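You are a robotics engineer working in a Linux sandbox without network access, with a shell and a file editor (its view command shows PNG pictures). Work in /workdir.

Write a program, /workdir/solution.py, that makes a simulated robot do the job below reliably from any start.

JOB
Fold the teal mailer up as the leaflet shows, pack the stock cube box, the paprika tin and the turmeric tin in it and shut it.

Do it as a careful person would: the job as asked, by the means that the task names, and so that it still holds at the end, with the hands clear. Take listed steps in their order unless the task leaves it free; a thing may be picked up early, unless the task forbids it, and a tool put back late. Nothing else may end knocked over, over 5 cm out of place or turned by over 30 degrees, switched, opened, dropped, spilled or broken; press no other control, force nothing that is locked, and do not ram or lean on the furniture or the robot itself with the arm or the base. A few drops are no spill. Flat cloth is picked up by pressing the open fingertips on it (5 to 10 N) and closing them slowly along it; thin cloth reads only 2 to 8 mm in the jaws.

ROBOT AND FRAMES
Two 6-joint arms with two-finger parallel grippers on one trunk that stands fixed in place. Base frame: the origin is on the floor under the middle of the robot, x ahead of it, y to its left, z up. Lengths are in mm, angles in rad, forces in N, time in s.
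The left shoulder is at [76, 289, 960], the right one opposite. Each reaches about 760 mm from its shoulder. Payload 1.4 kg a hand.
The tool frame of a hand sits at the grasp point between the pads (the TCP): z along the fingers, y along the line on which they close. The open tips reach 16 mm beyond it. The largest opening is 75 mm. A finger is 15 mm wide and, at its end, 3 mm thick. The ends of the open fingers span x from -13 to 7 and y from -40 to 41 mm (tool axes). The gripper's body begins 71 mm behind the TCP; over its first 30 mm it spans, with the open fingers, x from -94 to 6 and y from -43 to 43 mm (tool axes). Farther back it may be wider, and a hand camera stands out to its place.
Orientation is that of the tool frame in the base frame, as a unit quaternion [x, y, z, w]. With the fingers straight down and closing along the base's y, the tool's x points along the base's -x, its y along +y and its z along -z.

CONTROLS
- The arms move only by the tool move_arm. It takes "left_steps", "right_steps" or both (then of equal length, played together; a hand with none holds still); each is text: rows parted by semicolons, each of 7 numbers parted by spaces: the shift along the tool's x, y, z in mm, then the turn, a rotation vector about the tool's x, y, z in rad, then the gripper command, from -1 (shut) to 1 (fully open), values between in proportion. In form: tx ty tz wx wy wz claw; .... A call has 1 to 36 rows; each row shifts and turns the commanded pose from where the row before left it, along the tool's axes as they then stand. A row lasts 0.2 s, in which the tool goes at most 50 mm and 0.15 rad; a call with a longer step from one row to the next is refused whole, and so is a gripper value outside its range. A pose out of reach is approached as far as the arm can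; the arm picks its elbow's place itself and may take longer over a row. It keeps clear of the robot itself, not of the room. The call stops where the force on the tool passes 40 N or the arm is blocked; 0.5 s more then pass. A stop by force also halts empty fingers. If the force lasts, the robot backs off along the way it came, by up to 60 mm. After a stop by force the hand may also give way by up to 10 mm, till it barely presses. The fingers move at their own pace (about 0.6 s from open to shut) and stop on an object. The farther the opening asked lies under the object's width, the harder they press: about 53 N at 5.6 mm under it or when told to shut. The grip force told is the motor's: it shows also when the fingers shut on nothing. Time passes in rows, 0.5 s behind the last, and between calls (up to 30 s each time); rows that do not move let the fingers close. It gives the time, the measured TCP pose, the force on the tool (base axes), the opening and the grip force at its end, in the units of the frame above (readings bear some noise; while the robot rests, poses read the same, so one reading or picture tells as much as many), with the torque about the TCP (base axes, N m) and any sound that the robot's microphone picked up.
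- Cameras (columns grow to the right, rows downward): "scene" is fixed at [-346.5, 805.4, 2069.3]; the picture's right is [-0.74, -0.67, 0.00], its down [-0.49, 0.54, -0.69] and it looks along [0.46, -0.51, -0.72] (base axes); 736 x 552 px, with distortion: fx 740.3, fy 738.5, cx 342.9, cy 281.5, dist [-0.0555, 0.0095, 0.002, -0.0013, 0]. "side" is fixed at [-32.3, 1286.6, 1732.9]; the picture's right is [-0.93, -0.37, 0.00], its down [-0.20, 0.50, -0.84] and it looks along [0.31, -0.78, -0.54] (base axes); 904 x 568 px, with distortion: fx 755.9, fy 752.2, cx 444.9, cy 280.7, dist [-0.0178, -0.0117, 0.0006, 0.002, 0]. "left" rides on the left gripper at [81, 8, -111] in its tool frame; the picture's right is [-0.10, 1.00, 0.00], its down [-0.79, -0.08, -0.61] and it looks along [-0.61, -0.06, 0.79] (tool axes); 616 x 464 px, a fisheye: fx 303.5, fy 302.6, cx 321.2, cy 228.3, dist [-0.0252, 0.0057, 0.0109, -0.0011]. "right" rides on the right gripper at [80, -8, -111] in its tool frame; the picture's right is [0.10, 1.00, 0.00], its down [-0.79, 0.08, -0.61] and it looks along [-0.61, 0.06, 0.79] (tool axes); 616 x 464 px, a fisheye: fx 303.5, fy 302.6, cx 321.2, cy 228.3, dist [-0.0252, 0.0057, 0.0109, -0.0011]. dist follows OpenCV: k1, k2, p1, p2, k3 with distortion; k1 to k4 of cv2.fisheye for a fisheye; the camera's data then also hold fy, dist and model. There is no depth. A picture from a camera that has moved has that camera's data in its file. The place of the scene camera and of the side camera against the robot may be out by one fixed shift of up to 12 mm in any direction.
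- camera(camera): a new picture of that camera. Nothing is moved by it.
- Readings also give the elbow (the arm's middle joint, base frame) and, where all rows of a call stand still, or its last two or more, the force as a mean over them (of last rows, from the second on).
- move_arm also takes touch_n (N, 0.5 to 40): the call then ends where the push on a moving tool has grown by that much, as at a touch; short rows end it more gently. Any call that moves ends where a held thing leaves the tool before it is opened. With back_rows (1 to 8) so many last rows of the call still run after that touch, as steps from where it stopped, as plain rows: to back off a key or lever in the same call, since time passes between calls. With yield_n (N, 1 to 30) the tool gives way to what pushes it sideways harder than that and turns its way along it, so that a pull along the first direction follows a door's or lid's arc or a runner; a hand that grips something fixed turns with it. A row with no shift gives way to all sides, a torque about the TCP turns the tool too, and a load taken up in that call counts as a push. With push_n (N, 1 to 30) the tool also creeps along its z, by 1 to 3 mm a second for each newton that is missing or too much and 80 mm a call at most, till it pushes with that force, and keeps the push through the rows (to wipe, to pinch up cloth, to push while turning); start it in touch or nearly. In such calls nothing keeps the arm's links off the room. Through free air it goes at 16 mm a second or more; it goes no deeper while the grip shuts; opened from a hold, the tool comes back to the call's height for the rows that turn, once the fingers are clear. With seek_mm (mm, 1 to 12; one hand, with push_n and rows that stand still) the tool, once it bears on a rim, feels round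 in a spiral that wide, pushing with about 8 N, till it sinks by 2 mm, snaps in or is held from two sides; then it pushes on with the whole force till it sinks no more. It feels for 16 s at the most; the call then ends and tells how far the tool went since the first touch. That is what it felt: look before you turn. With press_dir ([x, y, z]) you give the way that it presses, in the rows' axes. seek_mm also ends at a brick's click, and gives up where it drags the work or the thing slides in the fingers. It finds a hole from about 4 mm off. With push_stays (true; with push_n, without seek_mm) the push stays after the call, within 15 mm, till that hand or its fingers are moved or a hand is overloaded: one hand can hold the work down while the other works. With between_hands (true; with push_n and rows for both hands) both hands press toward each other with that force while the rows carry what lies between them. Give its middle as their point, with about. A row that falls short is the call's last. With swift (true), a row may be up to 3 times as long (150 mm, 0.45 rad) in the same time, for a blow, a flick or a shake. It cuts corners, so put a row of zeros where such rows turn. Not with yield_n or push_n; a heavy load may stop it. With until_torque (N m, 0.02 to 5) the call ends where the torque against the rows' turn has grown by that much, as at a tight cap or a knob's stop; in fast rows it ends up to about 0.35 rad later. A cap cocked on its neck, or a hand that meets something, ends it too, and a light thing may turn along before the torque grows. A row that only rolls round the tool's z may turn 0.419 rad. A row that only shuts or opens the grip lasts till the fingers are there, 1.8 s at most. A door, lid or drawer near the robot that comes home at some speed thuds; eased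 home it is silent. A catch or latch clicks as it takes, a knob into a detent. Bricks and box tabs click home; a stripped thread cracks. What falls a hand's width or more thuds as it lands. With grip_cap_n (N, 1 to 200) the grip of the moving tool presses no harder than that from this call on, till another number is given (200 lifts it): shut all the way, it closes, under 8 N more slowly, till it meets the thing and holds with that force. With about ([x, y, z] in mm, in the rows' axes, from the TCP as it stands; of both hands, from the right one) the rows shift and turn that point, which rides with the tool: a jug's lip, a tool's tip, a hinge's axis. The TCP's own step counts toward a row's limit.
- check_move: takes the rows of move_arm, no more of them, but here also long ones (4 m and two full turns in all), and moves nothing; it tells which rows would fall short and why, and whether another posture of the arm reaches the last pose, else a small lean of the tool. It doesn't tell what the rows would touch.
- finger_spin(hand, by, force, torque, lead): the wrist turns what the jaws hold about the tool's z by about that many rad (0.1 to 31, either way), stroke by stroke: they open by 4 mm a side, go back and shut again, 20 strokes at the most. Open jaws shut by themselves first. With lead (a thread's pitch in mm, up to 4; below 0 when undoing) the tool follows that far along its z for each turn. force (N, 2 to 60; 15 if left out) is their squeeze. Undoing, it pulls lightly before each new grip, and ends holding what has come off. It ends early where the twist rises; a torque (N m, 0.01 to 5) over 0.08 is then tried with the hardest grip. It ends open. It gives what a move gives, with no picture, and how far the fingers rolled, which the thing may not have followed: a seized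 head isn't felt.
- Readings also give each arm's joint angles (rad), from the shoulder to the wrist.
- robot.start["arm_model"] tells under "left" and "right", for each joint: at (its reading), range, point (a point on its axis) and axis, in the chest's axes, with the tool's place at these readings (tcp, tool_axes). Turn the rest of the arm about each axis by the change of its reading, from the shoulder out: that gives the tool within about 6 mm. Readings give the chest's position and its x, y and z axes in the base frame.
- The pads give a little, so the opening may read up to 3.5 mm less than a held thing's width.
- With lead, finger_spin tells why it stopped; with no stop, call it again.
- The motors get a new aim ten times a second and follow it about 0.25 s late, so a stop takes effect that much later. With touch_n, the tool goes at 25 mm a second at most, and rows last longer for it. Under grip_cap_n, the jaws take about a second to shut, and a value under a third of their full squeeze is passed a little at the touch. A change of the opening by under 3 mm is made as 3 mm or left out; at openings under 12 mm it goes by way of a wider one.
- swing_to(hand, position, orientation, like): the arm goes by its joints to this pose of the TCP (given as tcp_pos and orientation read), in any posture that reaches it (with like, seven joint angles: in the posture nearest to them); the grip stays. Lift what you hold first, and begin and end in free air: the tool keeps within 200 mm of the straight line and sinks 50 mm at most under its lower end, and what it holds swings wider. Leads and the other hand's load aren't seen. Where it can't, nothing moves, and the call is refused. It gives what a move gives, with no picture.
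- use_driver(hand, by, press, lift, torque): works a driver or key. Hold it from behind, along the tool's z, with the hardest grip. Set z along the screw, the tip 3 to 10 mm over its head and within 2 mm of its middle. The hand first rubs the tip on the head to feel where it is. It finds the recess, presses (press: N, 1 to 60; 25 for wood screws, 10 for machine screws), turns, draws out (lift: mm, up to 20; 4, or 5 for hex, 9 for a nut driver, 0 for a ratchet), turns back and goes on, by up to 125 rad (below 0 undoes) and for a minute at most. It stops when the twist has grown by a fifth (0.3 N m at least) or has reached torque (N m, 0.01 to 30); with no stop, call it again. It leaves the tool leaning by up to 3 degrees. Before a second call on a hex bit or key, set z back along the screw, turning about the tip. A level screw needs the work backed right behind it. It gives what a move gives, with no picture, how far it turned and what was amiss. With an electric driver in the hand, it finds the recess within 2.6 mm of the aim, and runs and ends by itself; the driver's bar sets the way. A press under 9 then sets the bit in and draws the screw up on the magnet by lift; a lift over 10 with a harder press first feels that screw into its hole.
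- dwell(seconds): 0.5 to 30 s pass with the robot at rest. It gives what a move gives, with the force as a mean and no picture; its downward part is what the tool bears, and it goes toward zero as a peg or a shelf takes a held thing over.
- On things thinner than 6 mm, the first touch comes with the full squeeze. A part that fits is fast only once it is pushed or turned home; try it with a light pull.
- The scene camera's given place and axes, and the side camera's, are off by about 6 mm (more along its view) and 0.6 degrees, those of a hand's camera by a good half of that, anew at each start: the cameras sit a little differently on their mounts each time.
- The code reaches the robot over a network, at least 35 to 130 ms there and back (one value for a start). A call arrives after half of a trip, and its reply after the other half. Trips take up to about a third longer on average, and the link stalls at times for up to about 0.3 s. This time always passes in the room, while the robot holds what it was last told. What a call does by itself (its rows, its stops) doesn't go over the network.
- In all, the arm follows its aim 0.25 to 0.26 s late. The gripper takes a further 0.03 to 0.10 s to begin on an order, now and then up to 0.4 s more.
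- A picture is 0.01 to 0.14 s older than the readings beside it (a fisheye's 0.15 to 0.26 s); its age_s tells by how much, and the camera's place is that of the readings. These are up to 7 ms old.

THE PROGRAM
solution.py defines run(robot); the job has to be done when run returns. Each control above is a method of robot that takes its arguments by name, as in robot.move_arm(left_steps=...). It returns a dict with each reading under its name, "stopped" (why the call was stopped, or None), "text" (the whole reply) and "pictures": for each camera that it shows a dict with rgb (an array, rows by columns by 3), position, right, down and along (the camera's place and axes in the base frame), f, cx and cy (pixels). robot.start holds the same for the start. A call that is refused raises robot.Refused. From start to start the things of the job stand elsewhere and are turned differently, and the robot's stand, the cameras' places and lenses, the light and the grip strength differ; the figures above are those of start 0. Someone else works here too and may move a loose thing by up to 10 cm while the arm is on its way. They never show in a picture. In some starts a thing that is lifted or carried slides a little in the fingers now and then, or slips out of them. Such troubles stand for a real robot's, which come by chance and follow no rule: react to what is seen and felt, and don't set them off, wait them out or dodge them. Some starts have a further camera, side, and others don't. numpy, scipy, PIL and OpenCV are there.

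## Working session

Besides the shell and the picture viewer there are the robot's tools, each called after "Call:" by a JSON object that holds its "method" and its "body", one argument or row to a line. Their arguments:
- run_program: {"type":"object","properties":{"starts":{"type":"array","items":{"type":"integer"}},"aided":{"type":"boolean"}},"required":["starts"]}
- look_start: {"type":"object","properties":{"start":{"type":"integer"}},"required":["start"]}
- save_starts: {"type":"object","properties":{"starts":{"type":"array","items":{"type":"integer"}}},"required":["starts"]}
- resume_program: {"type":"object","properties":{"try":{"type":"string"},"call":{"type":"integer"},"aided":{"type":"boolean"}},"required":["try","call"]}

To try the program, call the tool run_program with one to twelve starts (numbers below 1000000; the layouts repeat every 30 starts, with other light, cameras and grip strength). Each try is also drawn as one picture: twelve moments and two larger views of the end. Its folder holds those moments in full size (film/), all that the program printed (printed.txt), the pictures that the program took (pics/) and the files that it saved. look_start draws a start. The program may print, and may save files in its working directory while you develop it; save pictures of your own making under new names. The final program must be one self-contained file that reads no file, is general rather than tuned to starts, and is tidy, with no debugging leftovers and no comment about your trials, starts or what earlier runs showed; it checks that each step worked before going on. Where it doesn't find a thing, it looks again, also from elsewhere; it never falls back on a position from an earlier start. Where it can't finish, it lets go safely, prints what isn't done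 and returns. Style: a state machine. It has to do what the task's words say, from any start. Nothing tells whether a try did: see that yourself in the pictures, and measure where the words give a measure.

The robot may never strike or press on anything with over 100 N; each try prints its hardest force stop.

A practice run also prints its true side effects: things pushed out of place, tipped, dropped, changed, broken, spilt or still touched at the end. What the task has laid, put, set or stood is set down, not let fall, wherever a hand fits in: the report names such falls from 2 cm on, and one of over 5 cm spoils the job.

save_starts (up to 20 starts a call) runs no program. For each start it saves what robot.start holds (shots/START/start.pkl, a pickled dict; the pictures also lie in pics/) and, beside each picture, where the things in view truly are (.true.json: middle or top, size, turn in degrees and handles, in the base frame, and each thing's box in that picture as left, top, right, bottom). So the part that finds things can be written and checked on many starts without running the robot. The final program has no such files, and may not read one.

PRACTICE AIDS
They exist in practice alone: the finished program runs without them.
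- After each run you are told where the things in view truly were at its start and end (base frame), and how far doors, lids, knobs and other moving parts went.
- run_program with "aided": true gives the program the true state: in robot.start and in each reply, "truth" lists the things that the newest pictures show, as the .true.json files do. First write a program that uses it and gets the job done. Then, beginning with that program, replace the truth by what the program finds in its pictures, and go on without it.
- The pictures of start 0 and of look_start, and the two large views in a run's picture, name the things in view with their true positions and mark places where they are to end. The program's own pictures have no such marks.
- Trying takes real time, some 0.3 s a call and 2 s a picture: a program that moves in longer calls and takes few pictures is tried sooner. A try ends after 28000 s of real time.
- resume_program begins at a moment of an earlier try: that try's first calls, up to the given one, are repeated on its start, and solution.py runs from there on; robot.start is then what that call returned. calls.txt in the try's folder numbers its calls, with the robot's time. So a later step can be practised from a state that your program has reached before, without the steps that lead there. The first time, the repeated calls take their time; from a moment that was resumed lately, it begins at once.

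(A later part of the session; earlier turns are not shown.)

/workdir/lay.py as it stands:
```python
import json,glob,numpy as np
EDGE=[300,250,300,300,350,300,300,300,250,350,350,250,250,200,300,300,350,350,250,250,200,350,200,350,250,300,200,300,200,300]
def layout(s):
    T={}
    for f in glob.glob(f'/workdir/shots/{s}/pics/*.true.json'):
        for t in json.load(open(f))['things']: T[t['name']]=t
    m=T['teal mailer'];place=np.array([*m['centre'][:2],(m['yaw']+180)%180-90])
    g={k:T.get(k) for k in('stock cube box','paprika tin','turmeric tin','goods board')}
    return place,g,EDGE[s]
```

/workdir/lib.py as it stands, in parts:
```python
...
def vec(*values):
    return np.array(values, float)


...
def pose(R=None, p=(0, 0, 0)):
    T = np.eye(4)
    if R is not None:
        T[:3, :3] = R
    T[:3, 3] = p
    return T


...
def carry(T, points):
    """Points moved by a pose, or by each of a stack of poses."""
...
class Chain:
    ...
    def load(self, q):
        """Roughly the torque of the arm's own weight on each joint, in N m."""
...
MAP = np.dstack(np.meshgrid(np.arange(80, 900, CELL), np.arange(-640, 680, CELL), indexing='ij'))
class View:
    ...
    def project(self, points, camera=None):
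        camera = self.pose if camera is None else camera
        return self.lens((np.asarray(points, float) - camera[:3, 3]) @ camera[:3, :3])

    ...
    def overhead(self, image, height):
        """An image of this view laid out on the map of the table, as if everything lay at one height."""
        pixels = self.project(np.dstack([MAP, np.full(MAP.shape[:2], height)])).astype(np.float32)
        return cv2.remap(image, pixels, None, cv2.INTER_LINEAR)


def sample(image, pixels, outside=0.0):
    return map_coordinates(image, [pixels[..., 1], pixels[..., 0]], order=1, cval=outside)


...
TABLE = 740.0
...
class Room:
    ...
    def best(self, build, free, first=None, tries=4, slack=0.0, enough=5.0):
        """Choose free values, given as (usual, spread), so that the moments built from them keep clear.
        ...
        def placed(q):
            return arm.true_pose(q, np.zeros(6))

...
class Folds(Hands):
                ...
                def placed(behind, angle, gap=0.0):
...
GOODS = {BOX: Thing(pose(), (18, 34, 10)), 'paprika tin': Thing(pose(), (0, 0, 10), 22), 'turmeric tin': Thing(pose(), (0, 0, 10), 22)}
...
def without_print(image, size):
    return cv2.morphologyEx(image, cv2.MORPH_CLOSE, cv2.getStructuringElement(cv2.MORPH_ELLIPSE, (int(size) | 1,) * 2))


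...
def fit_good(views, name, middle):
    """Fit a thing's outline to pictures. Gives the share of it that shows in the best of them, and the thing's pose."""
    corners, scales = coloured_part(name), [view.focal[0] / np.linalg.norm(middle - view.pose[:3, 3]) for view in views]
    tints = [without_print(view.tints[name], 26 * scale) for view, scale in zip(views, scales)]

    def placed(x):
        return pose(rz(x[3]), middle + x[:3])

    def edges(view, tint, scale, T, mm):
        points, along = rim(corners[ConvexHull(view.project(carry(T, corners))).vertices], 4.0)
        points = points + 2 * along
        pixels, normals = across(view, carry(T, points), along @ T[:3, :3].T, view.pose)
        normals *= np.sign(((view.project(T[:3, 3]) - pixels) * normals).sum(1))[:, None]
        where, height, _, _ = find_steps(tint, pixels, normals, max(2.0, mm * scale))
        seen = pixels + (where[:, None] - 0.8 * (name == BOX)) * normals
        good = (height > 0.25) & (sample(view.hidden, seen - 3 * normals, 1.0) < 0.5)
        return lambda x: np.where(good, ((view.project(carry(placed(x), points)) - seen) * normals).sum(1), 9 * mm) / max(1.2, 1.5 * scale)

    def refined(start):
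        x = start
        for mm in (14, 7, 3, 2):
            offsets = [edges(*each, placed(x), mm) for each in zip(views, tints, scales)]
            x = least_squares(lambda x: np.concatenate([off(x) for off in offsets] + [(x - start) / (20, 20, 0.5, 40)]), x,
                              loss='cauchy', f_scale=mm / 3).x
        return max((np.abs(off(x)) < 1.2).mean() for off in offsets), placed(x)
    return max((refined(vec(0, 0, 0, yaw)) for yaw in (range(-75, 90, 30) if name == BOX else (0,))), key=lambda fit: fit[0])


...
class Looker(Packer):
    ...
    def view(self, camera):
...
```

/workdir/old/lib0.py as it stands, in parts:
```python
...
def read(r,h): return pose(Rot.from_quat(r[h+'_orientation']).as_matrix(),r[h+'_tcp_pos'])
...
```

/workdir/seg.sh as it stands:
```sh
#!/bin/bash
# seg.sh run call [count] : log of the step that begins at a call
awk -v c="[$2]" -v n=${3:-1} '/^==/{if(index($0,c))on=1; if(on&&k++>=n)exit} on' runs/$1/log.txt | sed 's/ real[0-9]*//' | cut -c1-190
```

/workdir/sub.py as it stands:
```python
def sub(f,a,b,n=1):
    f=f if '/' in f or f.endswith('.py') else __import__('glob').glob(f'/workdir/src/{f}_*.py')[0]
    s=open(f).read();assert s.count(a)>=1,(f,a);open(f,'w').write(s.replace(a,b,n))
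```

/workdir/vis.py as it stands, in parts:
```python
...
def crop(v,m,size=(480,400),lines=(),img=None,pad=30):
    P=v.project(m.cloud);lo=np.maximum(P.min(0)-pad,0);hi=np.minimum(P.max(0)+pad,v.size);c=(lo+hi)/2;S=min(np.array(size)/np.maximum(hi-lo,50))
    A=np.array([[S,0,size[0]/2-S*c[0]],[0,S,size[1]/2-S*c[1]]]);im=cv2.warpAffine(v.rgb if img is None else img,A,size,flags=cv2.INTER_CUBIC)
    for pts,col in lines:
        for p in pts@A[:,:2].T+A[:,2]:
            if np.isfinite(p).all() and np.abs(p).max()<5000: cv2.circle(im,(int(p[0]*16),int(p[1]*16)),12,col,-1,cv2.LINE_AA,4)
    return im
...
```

```bash
cd /workdir; ./seg.sh 102_start129 718 8 | grep -v SEEN; ls runs/102_start148/*.pkl | tail -12; cat /tmp/t2.py; cat off.py
```

```text
== pack the turmeric tin [718] t1354
  plan 10.0 m-1.4 43 -8 43 0 0 0 -7
  plan there 6.1 m1.4 43 -9 50 1 0 0 2 419 -11 -10
  aim [5.5 1 -14.5]
  TROUBLE the right hand cannot reach [715 -150 811]
  judged 0.70
== pack the turmeric tin [730] t1380
  plan 9.3 m-1.4 43 -7 43 2 -1 0 1
  plan there 5.4 m2.0 43 -8 51 1 0 -2 1 420 -6 -10
  aim [4.7 2.1 -10.6]
  TROUBLE stopped in row 12 (right hand): the arm was blocked (hand on something outside); the commanded pose is now the measured one
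  TROUBLE stopped in row 7 (right hand): the force on the tool passed its limit at 40 N (the readings are from after the stop); the commanded pose is now the measured one
  judged 0.70
== pack the turmeric tin [746] t1413
  plan 5.0 m1.9 33 0 46 0 0 0 0
  aim [7.2 3.2 -5.2]
  aim [-0.2 -0.6 1.8]
  down [-0.8 -1 -0.9]
  shut w43.0
  confirmed 0.60 [-0.4 1.5 -0.2]
  put h14.6 w42.8 M(417,135,13) B=90 lid=2 wR=101
  put h14.0 w42.8 wR=94
  put h13.4 w42.8 M(414,132,12)
  judged 0.70 M(408,129,10) wR=91
== pack the paprika tin [775] t1464
  plan 14004.1 m-95.4 62 -16 34 0 0 -13 -10
  plan there 11687.9 m-90.5 61 -13 41 4 0 -5 -5 412 172 6
  TROUBLE there is no room for the hands
  judged 0.70
== pack the paprika tin [784] t1478
  plan 3281.4 m-80.4 63 -16 35 0 0 -13 -7
  plan there 27836.1 m-113.9 59 -7 40 2 -1 -13 -8 429 65 11
  TROUBLE there is no room for the hands
  judged 0.70
== pack the paprika tin [793] t1492
  plan 24417.4 m-110.7 60 -14 41 0 0 1 13
  plan there 11989.0 m-91.3 61 -11 42 2 1 -9 7 419 -24 -3
  plan 3.1 m12.5 19 12 -6 6
  confirmed 0.63 [1.4 -1.5 0.2]
  took w2.4 M(408,129,742,10) flap=67
  carried M(426,-8,743,0,t1) flap=66
  judged 0.73 M(426,-10,0)
  TROUBLE the paprika tin is nowhere to be seen
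  judged 0.73
  TROUBLE the paprika tin is nowhere to be seen
  judged 0.73
  TROUBLE the paprika tin is nowhere to be seen
runs/102_start148/rec_0556.pkl
runs/102_start148/rec_0587.pkl
runs/102_start148/rec_0605.pkl
runs/102_start148/rec_0637.pkl
runs/102_start148/rec_0668.pkl
runs/102_start148/rec_0693.pkl
runs/102_start148/rec_0710.pkl
runs/102_start148/rec_0733.pkl
runs/102_start148/rec_0756.pkl
runs/102_start148/rec_0768.pkl
runs/102_start148/rec_0780.pkl
runs/102_start148/rec_0792.pkl
exec(open('/workdir/off.py').read())
import json
def from_ck(path):
    d=pickle.load(open('/workdir/runs/'+path,'rb'));j=offline(d['place'],d['angles'],d['room'][1],d['room'][0])
    for h in SIDE: j.body[h].__dict__.update(d['arms'][h])
    j.goods.update({k:GOODS[k].at(T) for k,T in d['goods'].items()});j.room.board=BOARD.at(d['board']);return j
if __name__=='__main__':
  j=from_ck('098_start75/ck_0126.pkl');attempt(j,lambda j:j.pinch_wing())
  steps=[s['left'] for _,s in j.moments];o=j.room.ordered('left',steps);r=j.room.standing('right')[1]
  print(gap_between(o,r))
  Q={}
  for h in SIDE:
    f=sorted(glob.glob(f'runs/098_start75/pics/*_{h}.json'))[-1] if (glob:=__import__('glob')) else 0
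    c=json.load(open(f));T=pose(np.array([c[k] for k in('right','down','along')]).T,c['position'])@inverse(MOUNTS[h]);ch=j.body[h].chain
    Q[h]=balls(ch,ch.solve(T)[None],np.array([75.]))[0];print(f,T[:3,3])
  g=distances(Q['left'],Q['right'])-RADII[:,None]-RADII;i=np.unravel_index(g.argmin(),g.shape);print(g.min(),i,Q['left'][i[0]],Q['right'][i[1]],len(RADII))
exec(open('/workdir/lib.py').read());exec(open('/workdir/src/z_dev.py').read());exec(open('/workdir/lay.py').read())
import time
st=pickle.load(open('/workdir/shots/11/start.pkl','rb'))
class R_: start=st
class Planned(Exception): pass
class Off(Packer):
    quiet=False
    def note(s,t):
        if not s.quiet: print('  ',t,flush=True)
    def arrive(s,g): raise Planned
    def make_room(s,*a): raise Planned
def offline(place,angles={},far=700,edge=250,cls=None):
    b=Body(R_);b.robot=None;j=(cls or Off)(b);j.mailer=Mailer(place).bent(angles);j.room.board=BOARD.at(pose(p=(500,-500,746)));j.room.far=far;j.room.edge=edge
    for h in SIDE: b[h].aim=b[h].chain.solve(pose(DOWN,(270,450*SIDE[h],950)));b[h].width=0
    return j
def attempt(j,op):
    try: op(j)
    except Planned: return 'ok'
    except Misplaced as e: return e.args[0]
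    except Trouble as e: return str(e)
KINDS=[f'{h}:{n}' for h in 'lr' for n in 'joint trunk easel table card things edge'.split()]+['arms','berth']
def worst(room,M,below=9):
    g=room.margins(list(M));return ' '.join(f'{n}={v:.0f}@{i}' for n,v,i in zip(KINDS,g.min(0),g.argmin(0)) if v<below)
def ways_of(j,op):
    got=[]
    def grab(ways,*a,**k): got.extend(ways);raise Planned
    j.plan=grab;attempt(j,op);del j.plan;return got
def tune(op,angles,place,loose=(80,150,40),options=None,start={},wide=1.5,far=700,edge=250,tries=8,tag=''):
    j=offline(place,angles,far,edge);m=j.mailer
    for k,(build,free) in enumerate(ways_of(j,op)):
        if options and k not in options: continue
        f={n:(start.get(n,a),b*wide) for n,(a,b) in free.items()};f.update({n:(a,max(b,1e-3)) for n,a,b in zip(('x','y','yaw'),place,loose)})
        made=lambda p:build(m.moved([p['x'],p['y'],p['yaw']]),p);t=time.time()
        c,g,p=j.room.best(made,f,tries=tries,enough=1.0);j.moments=list(made(p))
        print(f'{tag} way{k} cost {c:.1f} m{g:.1f} {time.time()-t:.0f}s',' '.join(f'{n}={v:.0f}' for n,v in p.items()),'|',worst(j.room,j.moments),flush=True)
    return j
def show(j,idx,out='/tmp/plan.png'): draw([j.moments[i] for i in idx],out)
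WALLS={'front':89,'back':89,'left wing':22,**{f'{h} {e} ear':-30 for h in SIDE for e in('front','back')}};EARS={**WALLS,**{f'{h} {e} ear':86 for h in SIDE for e in('front','back')}}
def rolled(h): return {h+' outer':90,h+' top':80,h+' inner':100,h+' front ear':90,h+' back ear':90}
TRAY={'front':90,'back':90,**rolled('left'),**rolled('right')};HALF={**EARS,'front':90,'back':90,**rolled('right')}
OPEN={**TRAY,'flap':68,'left wing':103,'right wing':103,'lid':0}
OPS={'pinch':(lambda j:j.pinch_wing(),{}),'back':(lambda j:j.raise_back(),{'left wing':18}),
 'setB':(lambda j:j.press_back(),{'back':60,'left wing':25}),'kinkF':(lambda j:j.kink('front',65),{'back':91,'left wing':25,'left back ear':-30,'right back ear':-30}),'front':(lambda j:j.press_front(),{'back':93,'left wing':20,'front':30,'left back ear':-30,'right back ear':-30}),
 'eLB':(lambda j:j.turn_ear('left','back'),WALLS),'eLF':(lambda j:j.turn_ear('left','front'),{**WALLS,'left back ear':86}),
 'eRB':(lambda j:j.turn_ear('right','back'),{**WALLS,'left back ear':86,'left front ear':86}),'eRF':(lambda j:j.turn_ear('right','front'),{**EARS,'right front ear':0}),
 'kinkR':(lambda j:j.kink('right outer',27),EARS),'rollR':(lambda j:j.roll_side('right'),{**EARS,'right outer':10}),
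 'flatten':(lambda j:j.twist(['left'],'left wing',-22),HALF),
 'kinkL':(lambda j:j.kink('left outer',27),{**HALF,'left wing':-2}),'rollL':(lambda j:j.roll_side('left'),{**HALF,'left wing':-2,'left outer':10}),
 'flap':(lambda j:j.twist(['left','right'],'flap',118,-30),TRAY),'wingR':(lambda j:j.crimp_wing('right'),{**TRAY,'flap':68,'lid':-10}),
 'wingL':(lambda j:j.crimp_wing('left'),{**TRAY,'flap':68,'lid':0,'right wing':103}),'tuck':(lambda j:j.tuck(),OPEN),'lid':(lambda j:j.press_lid(),{**OPEN,'lid':75,'flap':99})}
def furnished(s,safe_edge=False):
    place,g,edge=layout(s);j=offline(place,{},0,edge);j.room.far=max(j.mailer.cloud[:,0].max()+10,650)
    if safe_edge: j.room.edge=round(j.mailer.cloud[:,0].min()+10)
    yaw=g[BOX]['yaw']+90;j.room.board=BOARD.at(pose(rz(yaw),(*g['paprika tin']['centre'][:2],746)))
    j.goods.update({k:GOODS[k].at(pose(rz(yaw),g[k]['centre'])) for k in GOODS})
    return j
class Seq(Off):
    def note(s,t): s.log.append(t)
def pushed(j,mm):
    T=j.room.board.T;n=min((T[:3,k]*s for k in(0,1) for s in(1,-1)),key=lambda v:v[1])
    j.room.board=BOARD.at(shifted(T,mm*n));j.goods.update({k:t.at(shifted(t.T,mm*n)) for k,t in j.goods.items()})
def sequence(s,names=None,mm=0,safe=False):
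    j=furnished(s,safe);pushed(j,mm);j.__class__=Seq;out=[f'L{s} e{j.room.edge} f{j.room.far:.0f} {np.round(j.mailer.place)}'];t0=time.time()
    for n in names or OPS:
        op,A=OPS[n];j.mailer=Mailer(j.mailer.place).bent(A);j.may_move=True
        for k in range(3):
            j.log=[];r=attempt(j,op);c=j.log[0].split()[1:3]
            if isinstance(r,str):
                out.append(f'{n}:{float(c[0]):.0f}'+('' if float(c[0])<9 else '('+worst(j.room,j.moments,2)+')')+('' if r=='ok' else '!'));break
            j.log=[];rr=attempt(j,lambda j:j.shift_to(r))
            if rr=='ok': j.mailer=Mailer(j.moments[-1][0].place).bent(A)
            out.append(f'[{n}:{float(c[0]):.0f}>{np.round(j.mailer.place).astype(int)}'.replace('  ',' ')+f' c{float(j.log[-1].split()[1]):.0f}'+'*'*(len(j.log)-1)+('' if rr=='ok' else '!')+']');j.may_move=k<1
    print(' '.join(out),f'{time.time()-t0:.0f}s',flush=True)
```

```bash
cd /workdir; cat > /tmp/g1.py <<'EOF'
import pickle,glob,sys,numpy as np
np.set_printoptions(precision=1,suppress=True,linewidth=200)
run=sys.argv[1];lo=int(sys.argv[2])
for f in sorted(glob.glob(f'/workdir/runs/{run}/ck_*.pkl')):
    n=int(f[-8:-4])
    if n<lo: continue
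    d=pickle.load(open(f,'rb'))
    try: r=pickle.load(open(f.replace('ck_','rec_'),'rb'))
    except Exception as e: r=None
    s=f'{n} '
    for k,T in d['goods'].items():
        s+=f' {k[:4]} {T[:3,3]}'
        if r and k in r['T']:
            c=np.array(r['T'][k]['centre'],float); c=(r['gauge']@np.r_[c,1])[:3]
            s+=f' err {T[:3,3]-c}'
    print(s)
EOF
python3 /tmp/g1.py 102_start148 660; python3 /tmp/g1.py 102_start129 600
```

```text
668  papr [515.2 -94.6 762.3] err [-0.3  1.4  0.3] turm [ 515.  -179.4  763.1] err [0.  1.6 1.1] stoc [515.8 -12.2 764.1] err [-0.1 -1.2  2.1]
693  papr [515.2 -94.8 762.5] err [-0.2  1.2  0.5] turm [387.  122.8 753.4] err [-0.9 -1.4  0.4] stoc [515.5 -11.8 763.8] err [-0.4 -0.8  1.8]
710  papr [515.3 -95.2 763.2] err [-0.1  0.8  1.2] turm [416.2 129.8 753.3] err [ 0.4 -0.5  0.3] stoc [516.  -11.6 764. ] err [ 0.1 -0.7  2. ]
733  papr [415.  188.6 753.6] err [-0.4 -0.8  0.6] turm [417.3 131.1 752.8] err [-0.5 -0.2 -0.2] stoc [515.9 -11.9 764.3] err [ 0.1 -0.9  2.3]
756  papr [ 667.6 -374.1  750. ] err [ 252.1 -563.5   -3. ] turm [418.4 130.5 754.1] err [ 0.5 -0.8  1.1] stoc [464.  166.2 758. ] err [ 1.4 -1.4  5. ]
768  papr [ 668.3 -373.3  749.9] err [ 252.8 -562.6   -3.1] turm [418.  132.  754.4] err [0.2 0.7 1.4] stoc [463.3 167.3 758.1] err [ 0.7 -0.4  5.1]
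780  papr [ 671.  -374.4  747. ] err [ 255.6 -563.8   -6. ] turm [417.7 131.2 753.9] err [-0.1 -0.2  0.9] stoc [461.6 168.6 760.3] err [-1.   0.9  7.3]
792  papr [ 670.9 -374.3  747. ] err [ 255.5 -563.7   -6. ] turm [418.4 131.7 752.7] err [ 0.5  0.3 -0.3] stoc [463.1 167.5 757.6] err [ 0.5 -0.2  4.6]
623  stoc [ 536.6 -153.   762.3] err [-1.7 -0.3  0.3] papr [ 620.6 -151.6  762.3] err [-2.8 -1.1  0.3] turm [ 705.5 -149.9  762.5] err [-3.  -2.4  0.5]
648  stoc [438.2  51.4 756.4] err [-2.8 -1.2  3.4] papr [ 620.2 -151.5  762.3] err [-3.2 -1.   0.3] turm [ 705.3 -149.8  762.3] err [-3.2 -2.3  0.3]
673  stoc [436.3  49.3 757.8] err [-2.6 -0.4  4.8] papr [386.9  22.2 754.8] err [-2.4 -0.5  1.8] turm [ 705.3 -149.4  762.3] err [-3.2 -1.9  0.3]
690  stoc [435.6 126.6 757.5] err [-2.1 -1.1  4.5] papr [391.7  90.4 755. ] err [-2.   0.7  2. ] turm [ 705.4 -149.8  762.5] err [-3.1 -2.3  0.5]
718  stoc [438.  127.8 755.5] err [-0.6 -0.9  2.5] papr [394.3  91.5 754.2] err [-0.5 -0.2  1.2] turm [ 705.3 -149.7  762.2] err [-3.2 -2.2  0.2]
730  stoc [437.8 129.1 755.6] err [-0.9  0.5  2.6] papr [393.4  92.3 754.3] err [-1.5  0.7  1.3] turm [ 705.3 -149.3  761.9] err [-3.2 -1.8 -0.1]
746  stoc [437.4 129.  755.5] err [-1.3  0.3  2.5] papr [ 789.7 -414.5  750. ] err [ 394.8 -506.1   -3. ] turm [ 648.6 -165.6  762.4] err [-2.5 -1.4  0.4]
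775  stoc [433.1 122.  755.5] err [0.6 0.2 2.5] papr [ 789.9 -414.9  750. ] err [ 402.2 -499.7   -3. ] turm [378.7  85.1 775.1] err [-2.  -0.9  2.1]
784  stoc [431.9 122.3 758.9] err [-0.6  0.5  5.9] papr [ 790.1 -413.8  750. ] err [ 402.4 -498.6   -3. ] turm [378.4  85.4 776.1] err [-2.2 -0.6  3.1]
793  stoc [432.2 123.1 757.2] err [-0.3  1.3  4.2] papr [ 790.  -413.7  750. ] err [ 402.4 -498.5   -3. ] turm [378.5  85.7 776.2] err [-2.2 -0.2  3.2]
```

```bash
cd /workdir; cat > /tmp/g2.py <<'EOF'
import pickle,sys,numpy as np,cv2
ims=[]
for p in sys.argv[1:]:
    r=pickle.load(open('/workdir/runs/'+p,'rb'))
    row=[cv2.resize(cv2.imdecode(v['png'],1)[...,::-1],(616,464)) for v in r['views'][:3]]
    ims.append(np.hstack(row)); print([ (k,t.get('centre')) for k,t in r['T'].items() if 'mailer' not in k and 'now' not in t])
cv2.imwrite('/tmp/v.png',np.vstack(ims))
EOF
python3 /tmp/g2.py 102_start148/rec_0756.pkl 102_start129/rec_0746.pkl
```

```text
[('stock cube box', [456.0, 150.0, 753.0]), ('paprika tin', [409.0, 172.0, 753.0]), ('turmeric tin', [411.0, 114.0, 753.0])]
[('stock cube box', [442.0, 137.0, 753.0]), ('paprika tin', [399.0, 99.0, 753.0]), ('turmeric tin', [661.0, -151.0, 762.0])]
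```

View /tmp/v.png

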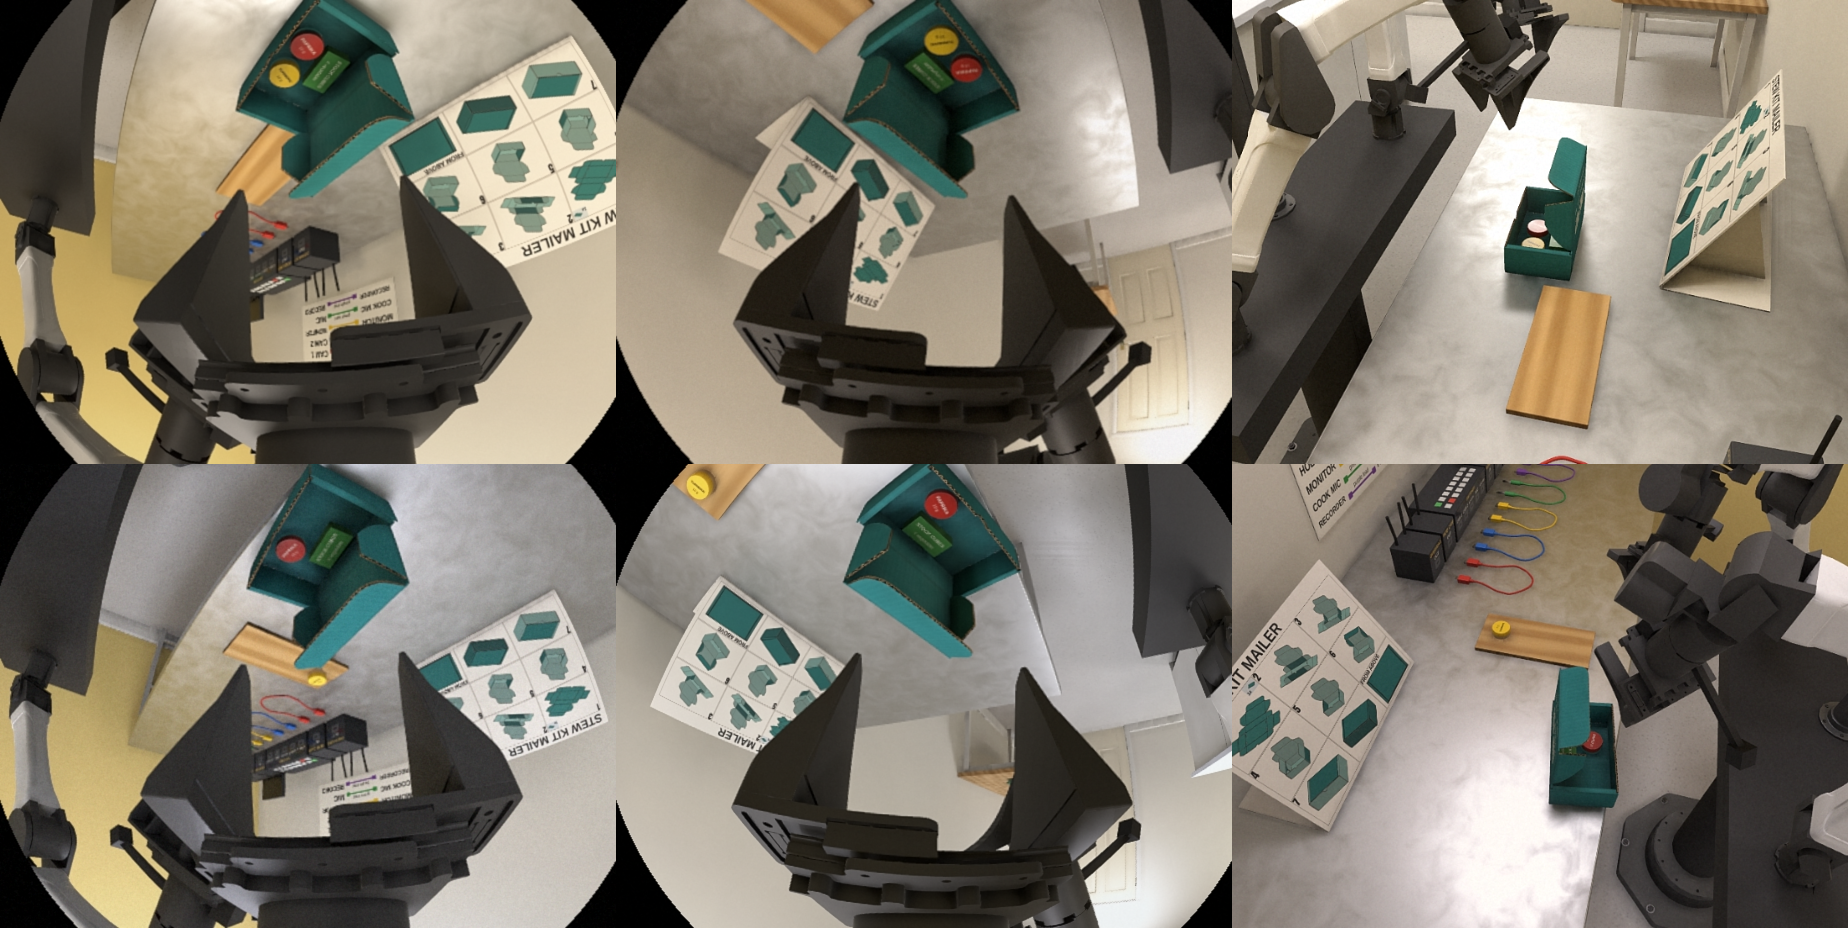

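```bash
cd /workdir; cat src/b_cam.py; cat vt.py | head -40
```

```text
# ---------------------------------------------------------------- cameras

MOUNTS = {'left': nudge(vec(80.4, 7.8, -111.1, -0.497, -0.547, 1.601)),
          'right': nudge(vec(80.3, -8.0, -111.0, -0.534, -0.484, 1.415))}
CELL = 4.0
MAP = np.dstack(np.meshgrid(np.arange(80, 900, CELL), np.arange(-640, 680, CELL), indexing='ij'))


class View:
    """A picture with its lens and the pose of its camera."""

    def __init__(self, picture):
        self.rgb = np.asarray(picture['rgb'])
        self.focal = vec(picture['f'], picture.get('fy', picture['f']))
        self.centre = vec(picture['cx'], picture['cy'])
        self.dist = np.r_[picture.get('dist', []), np.zeros(5)][:5]
        self.fisheye = picture.get('model') == 'fisheye'
        u, _, vt = np.linalg.svd(np.array([picture[k] for k in ('right', 'down', 'along')], float).T)
        self.pose = pose(u @ vt, picture['position'])
        self.size = self.rgb.shape[1::-1]
        red, green, blue = self.rgb.astype(np.float32).transpose(2, 0, 1)
        self.light = (red + green + blue) / 3
        self.teal = (np.minimum(green, 1.15 * blue) - red) / (self.light + 10)
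        self.tints = {name: np.clip((excess / (self.light + 10) - low) / (high - low), 0, 1) for name, excess, low, high in (
            ('stock cube box', green - np.maximum(red, blue), 0.04, 0.38), ('paprika tin', red - np.maximum(green, blue), 0.32, 0.95),
            ('turmeric tin', np.minimum(np.minimum(red, green) - blue, 1.5 * (green - 0.6 * blue) - 0.4 * red), 0.38, 0.7))}
        self.hidden = cv2.dilate(np.float32((self.light < 45) & (self.teal < 0.15) & (sum(self.tints.values()) < 0.3)), None)

    @cached_property
    def features(self):
        """For each pixel how teal and how bright it is, and whether nothing hides it."""
        return cv2.GaussianBlur(np.dstack([self.teal, np.log(self.light + 10), 1 - self.hidden]), None, 0.7)

    @cached_property
    def votes(self):
        """At half size: 1 where the picture is teal, -1 where it is not, and 0 where it is hidden."""
        return cv2.pyrDown(np.clip(10 * self.teal - 2.2, -1, 1) * (1 - self.hidden))

    def lens(self, X):
        """Pixels of points given in the camera's own axes."""
        d = self.dist
        if self.fisheye:
            r = np.hypot(X[..., 0], X[..., 1]) + 1e-9
            angle = np.minimum(np.arctan2(r, X[..., 2]), 1.9)
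            s = angle * angle
            flat = X[..., :2] * (angle * (1 + s * (d[0] + s * (d[1] + s * (d[2] + s * d[3])))) / r)[..., None]
        else:
            depth = np.maximum(X[..., 2], 1.0)
            a, b = X[..., 0] / depth, X[..., 1] / depth
            s = np.minimum(a * a + b * b, 2.0)
            k = 1 + s * (d[0] + s * (d[1] + s * d[4]))
            flat = np.stack([a * k + 2 * d[2] * a * b + d[3] * (s + 2 * a * a),
                             b * k + 2 * d[3] * a * b + d[2] * (s + 2 * b * b)], -1)
        return flat * self.focal + self.centre

    def project(self, points, camera=None):
        camera = self.pose if camera is None else camera
        return self.lens((np.asarray(points, float) - camera[:3, 3]) @ camera[:3, :3])

    def hide(self, centres, radii):
        """Mark what some balls cover."""
        local = carry(inverse(self.pose), centres)
        for point, (x, y), radius in zip(local, self.lens(local), radii):
            if point[2] > 0:
                size = self.focal[0] * np.arcsin(min(1.0, radius / np.linalg.norm(point)))
                cv2.circle(self.hidden, (round(x), round(y)), round(size), 1.0, -1)

    def hide_solid(self, corners):
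        outline = cv2.convexHull(np.int32(self.project(corners)))
        cv2.polylines(cv2.fillConvexPoly(self.hidden, outline, 1.0), [outline], True, 1.0, 9)

    def overhead(self, image, height):
        """An image of this view laid out on the map of the table, as if everything lay at one height."""
        pixels = self.project(np.dstack([MAP, np.full(MAP.shape[:2], height)])).astype(np.float32)
        return cv2.remap(image, pixels, None, cv2.INTER_LINEAR)


def sample(image, pixels, outside=0.0):
    return map_coordinates(image, [pixels[..., 1], pixels[..., 0]], order=1, cval=outside)


def across(view, points, along, camera):
    """Pixels of points on edges, and the edges' unit normals in the picture."""
    pixels = view.project(points, camera)
    tangent = view.project(points + along, camera) - pixels
    normal = np.c_[-tangent[:, 1], tangent[:, 0]]
    return pixels, normal / (np.linalg.norm(normal, axis=1, keepdims=True) + 1e-9)


def find_steps(image, pixels, normals, reach):
    """Along each normal the strongest rise of the image: offset, height, and the values either side."""
    offsets = np.arange(-reach - 1.5, reach + 1.6, 0.25)
    line = sample(image, pixels[:, None] + offsets[None, :, None] * normals[:, None])
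    rise = line[:, 12:] - line[:, :-12]
    best = rise.argmax(1)
    rows = np.arange(len(best))
    window = line[rows[:, None], best[:, None] + np.arange(13)]
    height = rise[rows, best] * (best > 0) * (best < rise.shape[1] - 1)
    share = np.clip((window - window[:, :1]) / np.maximum(height, 1e-6)[:, None], 0, 1)
    where = offsets[best] + 0.25 * (12.5 - share.sum(1))
    return where, height, window[:, 0], window[:, -1]


FINGER_EDGES = (((-6.2, 37.5, 14.6), (-32.1, 37.5, -21.4), 14, -1),
                ((3.9, 37.5, 14.6), (-3.8, 37.5, 14.6), 5, -1),
                ((5.6, 41.3, 13.0), (5.6, 44.4, -4.4), 14, 1),
                ((5.6, 38.2, 14.6), (5.6, 39.5, 14.6), 3, 0))


def find_mount(view, nominal):
    """How a hand camera sits on its tool, from the outline of the open fingertips."""
    points, along, outward = [], [], []
    for side in (-1, 1):
        for a, b, count, facing in FINGER_EDGES:
            a, b = vec(*a) * (1, side, 1), vec(*b) * (1, side, 1)
            points += list(a + np.linspace(0.05, 0.95, count)[:, None] * (b - a))
            along += [unit(b - a)] * count
            outward += [facing * side] * count
    points, along, outward = np.array(points), np.array(along), np.array(outward)
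    x, green = np.zeros(6), view.rgb[..., 1].astype(np.float32)
    for reach in (14, 7, 3, 2):
        pixels, normals = across(view, points, along, nominal @ nudge(x))
        normals *= np.where(outward != 0, np.sign(normals[:, 0] * outward), -np.sign(normals[:, 1]))[:, None]
        where, height, dark, _ = find_steps(np.log(green + 30), pixels, normals, reach)
        if reach < 4:
            where = find_steps(green, pixels, normals, reach)[0]
        good = (height > 0.25) & (dark < np.log(140))
        seen = pixels + where[:, None] * normals

        def misfit(x):
            off = ((view.project(points, nominal @ nudge(x)) - seen) * normals).sum(1)
            return np.r_[off * good / 0.4, x[:3] / 3, x[3:] / 0.005]
        x = least_squares(misfit, x, loss='soft_l1').x
    return x if good.mean() > 0.6 else None
exec(open('/workdir/vis.py').read())
def known_of(d):
    g=d['guess'].angles;t=d['true'].angles
    k={n:g[n] for h in d['latched'] for n in NAMES if re.match(f'{h} (top|inner|.*ear)',n)}
    if not os.environ.get('FREE'): k.update({f'{h} {p}':0.0 for h in SIDE for p in('top','inner') if h not in d['latched'] and abs(t[h+' top'])+abs(t[h+' inner'])<4 and g[h+' top']<30})
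    return k
def diff(x,t,lim=4.5):
    e=x-t;return f'({e[0]:.1f},{e[1]:.1f},{e[2]:.1f}) '+' '.join(f"{SHORT[TN[n]]}:{a:.0f}/{b:.0f}" for n,a,b in zip(NAMES[1:],x[3:],t[3:]) if abs(a-b)>lim)
if __name__=='__main__':
  E=[];cv2.setNumThreads(1)
  for f in sorted(sum([glob.glob(f'runs/{r}/rec_*.pkl' if 'rec' not in r else f'runs/{r}') for r in sys.argv[1:]],[])):
    if pickle.load(open(f,'rb'))['kind']!='inspect': continue
    d=load(f);t0=time.time();k=known_of(d);g=d['guess'].bent(k);F=recognised(d['views'],[g,g.bent({**d['seen'][1],**k})],k);t=state_of(d['true']);E.append(F.state-t)
    for n in k: t[2+NAMES.index(n)]=k[n]
    print(f[5:-4].replace('start','').replace('/rec',''),d['step'][:18].replace('the ',''),f'{time.time()-t0:.1f}s {F.share():.2f}',diff(F.state,t),flush=True)
  E=np.array(E);print('mean',np.median(E,0));print('mad',1.5*np.median(abs(E-np.median(E,0)),0))
```

```bash
cd /workdir; cat vis.py | head -30; cat src/[a-y]_*.py > lib.py; cat > /tmp/g3.py <<'EOF'
exec(open('/workdir/vis.py').read())
rows=[]
for p in sys.argv[1:]:
    d=load('/workdir/runs/'+p);r=pickle.load(open('/workdir/runs/'+p,'rb'))
    name='paprika tin';c=carry(r['gauge'],vec(*r['T'][name]['centre']));prev=r['goods'][name][:3,3]
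    print(p,c,prev)
    row=[]
    for v in d['views']:
        s,T=fit_good([v],name,prev);print(v.name,round(s,2),T[:3,3]-c)
        x,y=np.int32(v.project(c));crop=lambda im:cv2.resize(cv2.getRectSubPix(np.float32(im),(80,80),(float(x),float(y))),(240,240),interpolation=cv2.INTER_NEAREST)
        sc=v.focal[0]/np.linalg.norm(c-v.pose[:3,3])
        row.append(np.vstack([np.dstack([crop(v.rgb[...,k]) for k in(2,1,0)]),np.dstack([255*crop(without_print(v.tints[name],26*sc))]*2+[255*crop(v.hidden)])]))
    print('all',fit_good(d['views'],name,prev)[0])
    rows+=row
cv2.imwrite('/tmp/v.png',np.hstack(rows))
EOF
python3 /tmp/g3.py 102_start148/rec_0756.pkl 102_start129/rec_0746.pkl
```

```text
exec(open('/workdir/lib.py').read());exec(open('/workdir/src/z_dev.py').read())
import glob,time
def unpack(d):
    rgb=cv2.imdecode(d['png'],1)
    v=View(dict(rgb=rgb,f=d['focal'][0],fy=d['focal'][1],cx=d['centre'][0],cy=d['centre'][1],dist=d['dist'],model='fisheye' if d['fisheye'] else '',right=d['pose'][:3,0],down=d['pose'][:3,1],along=d['pose'][:3,2],position=d['pose'][:3,3]))
    v.name=d['name'];v.hidden=np.float32(cv2.imdecode(d['hidden'],0));return v
def load(f):
    d=pickle.load(open(f,'rb'));d['views']=[unpack(v) for v in d['views']];d['true']=Mailer(*d['true']);d['guess']=Mailer(*d['guess']);return d
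def crop(v,m,size=(480,400),lines=(),img=None,pad=30):
    P=v.project(m.cloud);lo=np.maximum(P.min(0)-pad,0);hi=np.minimum(P.max(0)+pad,v.size);c=(lo+hi)/2;S=min(np.array(size)/np.maximum(hi-lo,50))
    A=np.array([[S,0,size[0]/2-S*c[0]],[0,S,size[1]/2-S*c[1]]]);im=cv2.warpAffine(v.rgb if img is None else img,A,size,flags=cv2.INTER_CUBIC)
    for pts,col in lines:
        for p in pts@A[:,:2].T+A[:,2]:
            if np.isfinite(p).all() and np.abs(p).max()<5000: cv2.circle(im,(int(p[0]*16),int(p[1]*16)),12,col,-1,cv2.LINE_AA,4)
    return im
def save(rows,out='/tmp/v.png'):
    W=max(sum(i.shape[1] for i in r) for r in rows)
    cv2.imwrite(out,np.vstack([np.pad(np.hstack(r),((0,0),(0,W-sum(i.shape[1] for i in r)),(0,0))) for r in rows])[...,::-1])
102_start148/rec_0756.pkl [415.4 189.4 753. ] [415.  188.6 753.6]
left 0.3 [ 1.5 -2.   0.6]
right 0.45 [ 0.4 -3.5  0.6]
scene 0.2 [-1.6  0.5  0.6]
side 0.41 [ 2.1 -0.3  0.6]
all 0.5151515151515151
102_start129/rec_0746.pkl [394.8  91.6 753. ] [393.4  92.3 754.3]
left 0.61 [0.2 0.1 1.3]
right 0.71 [-4.  -0.6  1.3]
scene 0.3 [-1.3  0.2  1.3]
side 0.5 [2.1 0.6 1.3]
all 0.48484848484848486[ WARN:0@1.438] global loadsave.cpp:1063 imwrite_ Unsupported depth image for selected encoder is fallbacked to CV_8U.
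```

View /tmp/v.png

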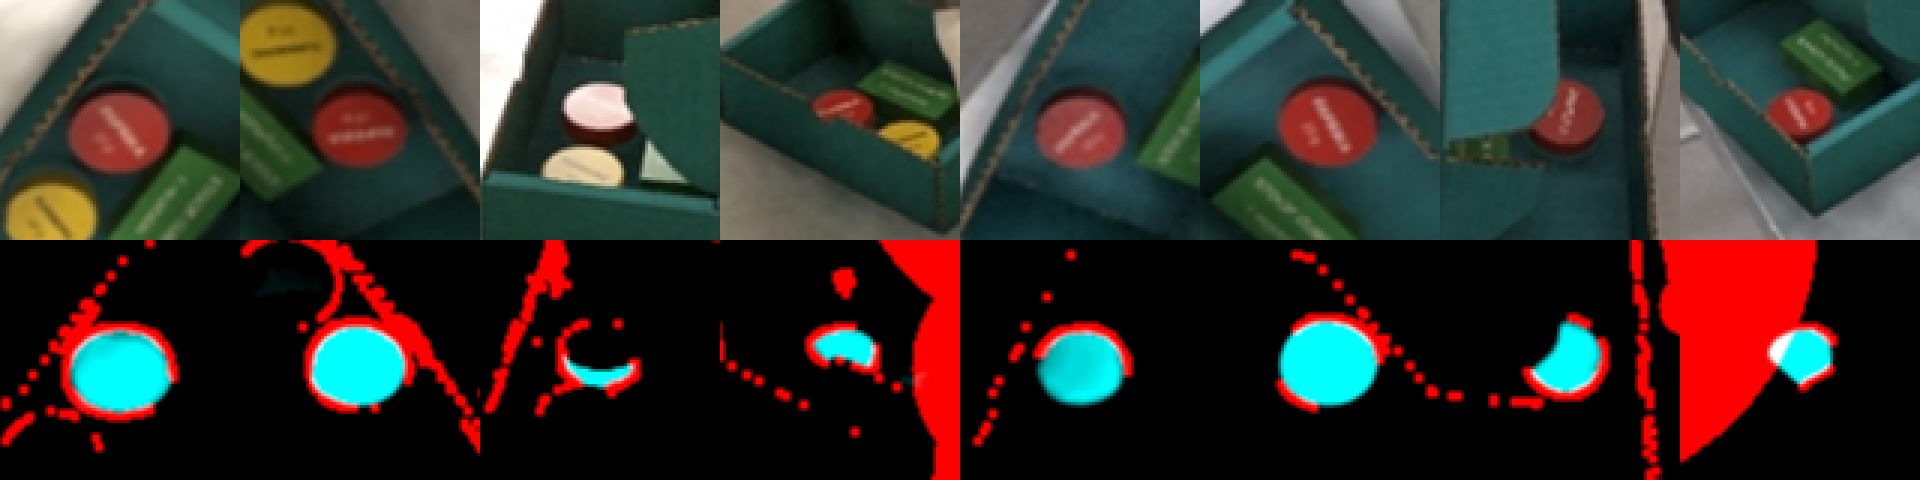

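```bash
cd /workdir; cp -r src bak/src_ctx19a; cat > /tmp/p1.py <<'EOF'
exec(open('/workdir/sub.py').read())
sub('i','''    tints = [without_print(view.tints[name], 26 * scale) for view, scale in zip(views, scales)]
''','''    tints = [without_print(view.tints[name], 26 * scale) for view, scale in zip(views, scales)]
    covers = [cv2.morphologyEx(view.hidden, cv2.MORPH_OPEN, np.ones((8, 8))) for view in views]
    top = np.vstack([corners[corners[:, 2] > 0] * (k, k, 1) for k in (0.5, 0.6, 0.7, 0.8)])
''')
sub('i','def edges(view, tint, scale, T, mm):','def edges(view, tint, cover, scale, T, mm):')
sub('i','sample(view.hidden, seen - 3 * normals, 1.0)','sample(cover, seen - 3 * normals, 1.0)')
sub('i','zip(views, tints, scales)]\n            x =','zip(views, tints, covers, scales)]\n            x =')
sub('i','''        return max((np.abs(off(x)) < 1.2).mean() for off in offsets), placed(x)
''','''        filled = [(sample(view.tints[name], view.project(carry(placed(x), top))) > 0.25).mean() for view in views]
        DBG.append([(round((np.abs(off(x)) < 1.2).mean(),2),round(f,2)) for off,f in zip(offsets,filled)])
        return max(min((np.abs(off(x)) < 1.2).mean(), fill) for off, fill in zip(offsets, filled)), placed(x)
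''')
EOF
python3 /tmp/p1.py; cat src/[a-y]_*.py > lib.py; cat > /tmp/g4.py <<'EOF'
exec(open('/workdir/vis.py').read())
cv2.setNumThreads(1);DBG=[]
k=int(sys.argv[1])
for run in sorted(glob.glob('/workdir/runs/10[12]_start*'))[k::2]:
    fs=[f for f in sorted(glob.glob(run+'/rec_*.pkl'))]
    fs=fs[:1]+fs[8:9]+fs[-7:-1]
    out={n:[] for n in GOODS};false={n:[] for n in GOODS}
    for i,f in enumerate(fs):
        d=load(f)
        if d['kind']!='inspect' or d['true'].angles['lid']>30: continue
        for name in GOODS:
            if name not in d['T']: continue
            c=carry(d['gauge'],vec(*d['T'][name]['centre']))
            s,T=fit_good(d['views'],name,c+(2,-2,0));out[name].append(f'{100*s:.0f}'+(f'!{np.linalg.norm(T[:3,3]-c):.0f}' if np.linalg.norm((T[:3,3]-c)[:2])>5 else ''))
            if i%2==0:
                allowed=(np.linalg.norm(MAP-(76,-289),axis=2)<760)&(np.linalg.norm(MAP-c[:2],axis=2)>70)
                tint = without_print(np.max([view.overhead(view.tints[name], TABLE + 26) for view in d['views']], 0), 7)
                score=(cv2.blur(tint, (9, 9)) - 0.7 * cv2.blur(tint, (27, 27))) * allowed;best=(0,None)
                for _ in range(3):
                    if score.max()<.15: break
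                    spot=MAP.reshape(-1,2)[score.argmax()];s,T=fit_good(d['views'],name,vec(*spot,750))
                    if s>best[0] and np.linalg.norm((T[:3,3]-c)[:2])>30: best=(s,T[:2,3])
                    score=score*(np.linalg.norm(MAP-spot,axis=2)>40)
                if best[0]>.35: false[name].append(f'{100*best[0]:.0f}@{np.int32(best[1])}')
    print(run[-12:],' | '.join(n[:4]+' '+' '.join(out[n])+(' FALSE '+' '.join(false[n]) if false[n] else '') for n in GOODS),flush=True)
EOF
(timeout 500 python3 /tmp/g4.py 0 > /tmp/o0 & timeout 500 python3 /tmp/g4.py 1 > /tmp/o1; wait); cat /tmp/o0 /tmp/o1
```

```text
s/101_start0 stoc  | papr  | turm 
102_start124 stoc 97 94 89 97 95 92 94 85 FALSE 37@[476 258] 37@[531 282] | papr 100 100 100 100 100 85 79 88 FALSE 71@[ 816 -382] 48@[ 814 -381] 53@[ 815 -383] 50@[ 813 -380] | turm 100 100 100 100 100 100 98 85 FALSE 53@[ 810 -604]
102_start128 stoc 95 95 48!6 56 56 94 68 74 FALSE 37@[472 238] 37@[529 286] 40@[552 264] | papr 98 100 100!6 97 91 98 98 98 FALSE 68@[ 723 -385] 64@[ 718 -382] 52@[ 724 -385] 48@[ 719 -306] | turm 100 100 100 100 95 98 97 98 FALSE 39@[ 728 -611] 71@[ 719 -604] 74@[ 713 -604]
102_start132 stoc 97!7 94!7 94!6 95!7 95!6 92!7 94!6 81 FALSE 40@[480 201] 42@[484 219] 45@[529 261] | papr 99!7 98!7 99!8 100!6 99!6 89 83 97 FALSE 67@[ 704 -445] 42@[ 702 -430] 50@[ 704 -369] 42@[ 703 -431] | turm 100!6 100!6 100!6 100 100 100 92 98 FALSE 47@[ 700 -661] 44@[ 689 -657] 58@[ 700 -666] 61@[ 695 -662]
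102_start139 stoc 65!12 56!11 74 74 73 82 77 89 FALSE 45@[523 234] 52@[433 251] 39@[537 303] | papr 100!10 100!11 80 98 97 67 83 85 FALSE 55@[ 700 -317] 45@[ 702 -323] 38@[ 699 -387] | turm 100!9 100!9 100!8 92 100 100!9 98 98 FALSE 38@[ 699 -603] 36@[ 697 -603] 74@[ 701 -616]
102_start148 stoc 74 74 65 63 66 66 73 68 FALSE 58@[688 190] 44@[484 345] 35@[476 267] 40@[490 275] | papr 100 100 100 100 91 86 97 94 FALSE 68@[ 667 -372] 52@[ 664 -300] 61@[ 667 -372] 64@[ 667 -373] | turm 100 100 100 100 100 98 100 100 FALSE 53@[ 667 -598] 38@[ 668 -608] 38@[ 669 -608] 39@[ 669 -608]
102_start122 stoc 61 85 90 82 94 89 81 82 FALSE 44@[512 251] 47@[486 246] 44@[522 273] | papr 82 76 61 88 100 97 100 94 FALSE 79@[ 762 -320] 62@[ 762 -392] 56@[ 762 -389] 65@[ 762 -391] | turm 61 100 100 100 100 83 100 91 FALSE 47@[ 761 -615] 85@[ 760 -623] 76@[ 760 -623] 67@[ 761 -622]
102_start125 stoc 94 92 97 71 84 79 61 87 FALSE 37@[520 239] 44@[530 249] 42@[471 360] | papr 100 94 95 95 86 94 91 88 FALSE 56@[ 759 -418] 45@[ 762 -412] 56@[ 763 -411] 57@[ 764 -419] | turm 100 100 100 100 100 100 100 98
102_start129 stoc 89 90 61 69 84 79 89 73 FALSE 45@[473 319] 47@[465 302] 50@[502 134] | papr 100 99 65 4 9 6 7 12 FALSE 57@[ 791 -336] 48@[ 789 -414] 59@[ 790 -413] 45@[ 790 -414] | turm 100 100 100 100 98 100 100 100 FALSE 58@[ 785 -634]
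102_start138 stoc 100 100 98 98 97 98 98 81 FALSE 37@[525 296] 37@[519 295] | papr 98 98 98 98 98 99 71 80 FALSE 44@[ 714 -385] 42@[ 707 -376] 52@[ 703 -373] 48@[ 714 -397] | turm 100 100 100 100 100 97 97 88 FALSE 47@[ 719 -608] 42@[ 720 -604] 41@[ 720 -604]
102_start142 stoc 63 92 90 87 94 82 85 66 FALSE 47@[500 240] 42@[518 232] | papr 100 100 100 100 100 100 86 96 FALSE 65@[ 657 -532] 52@[ 654 -532] 65@[ 656 -535] 70@[ 656 -536] | turm 100 98 100 100 98 98!6 98!7 100
```

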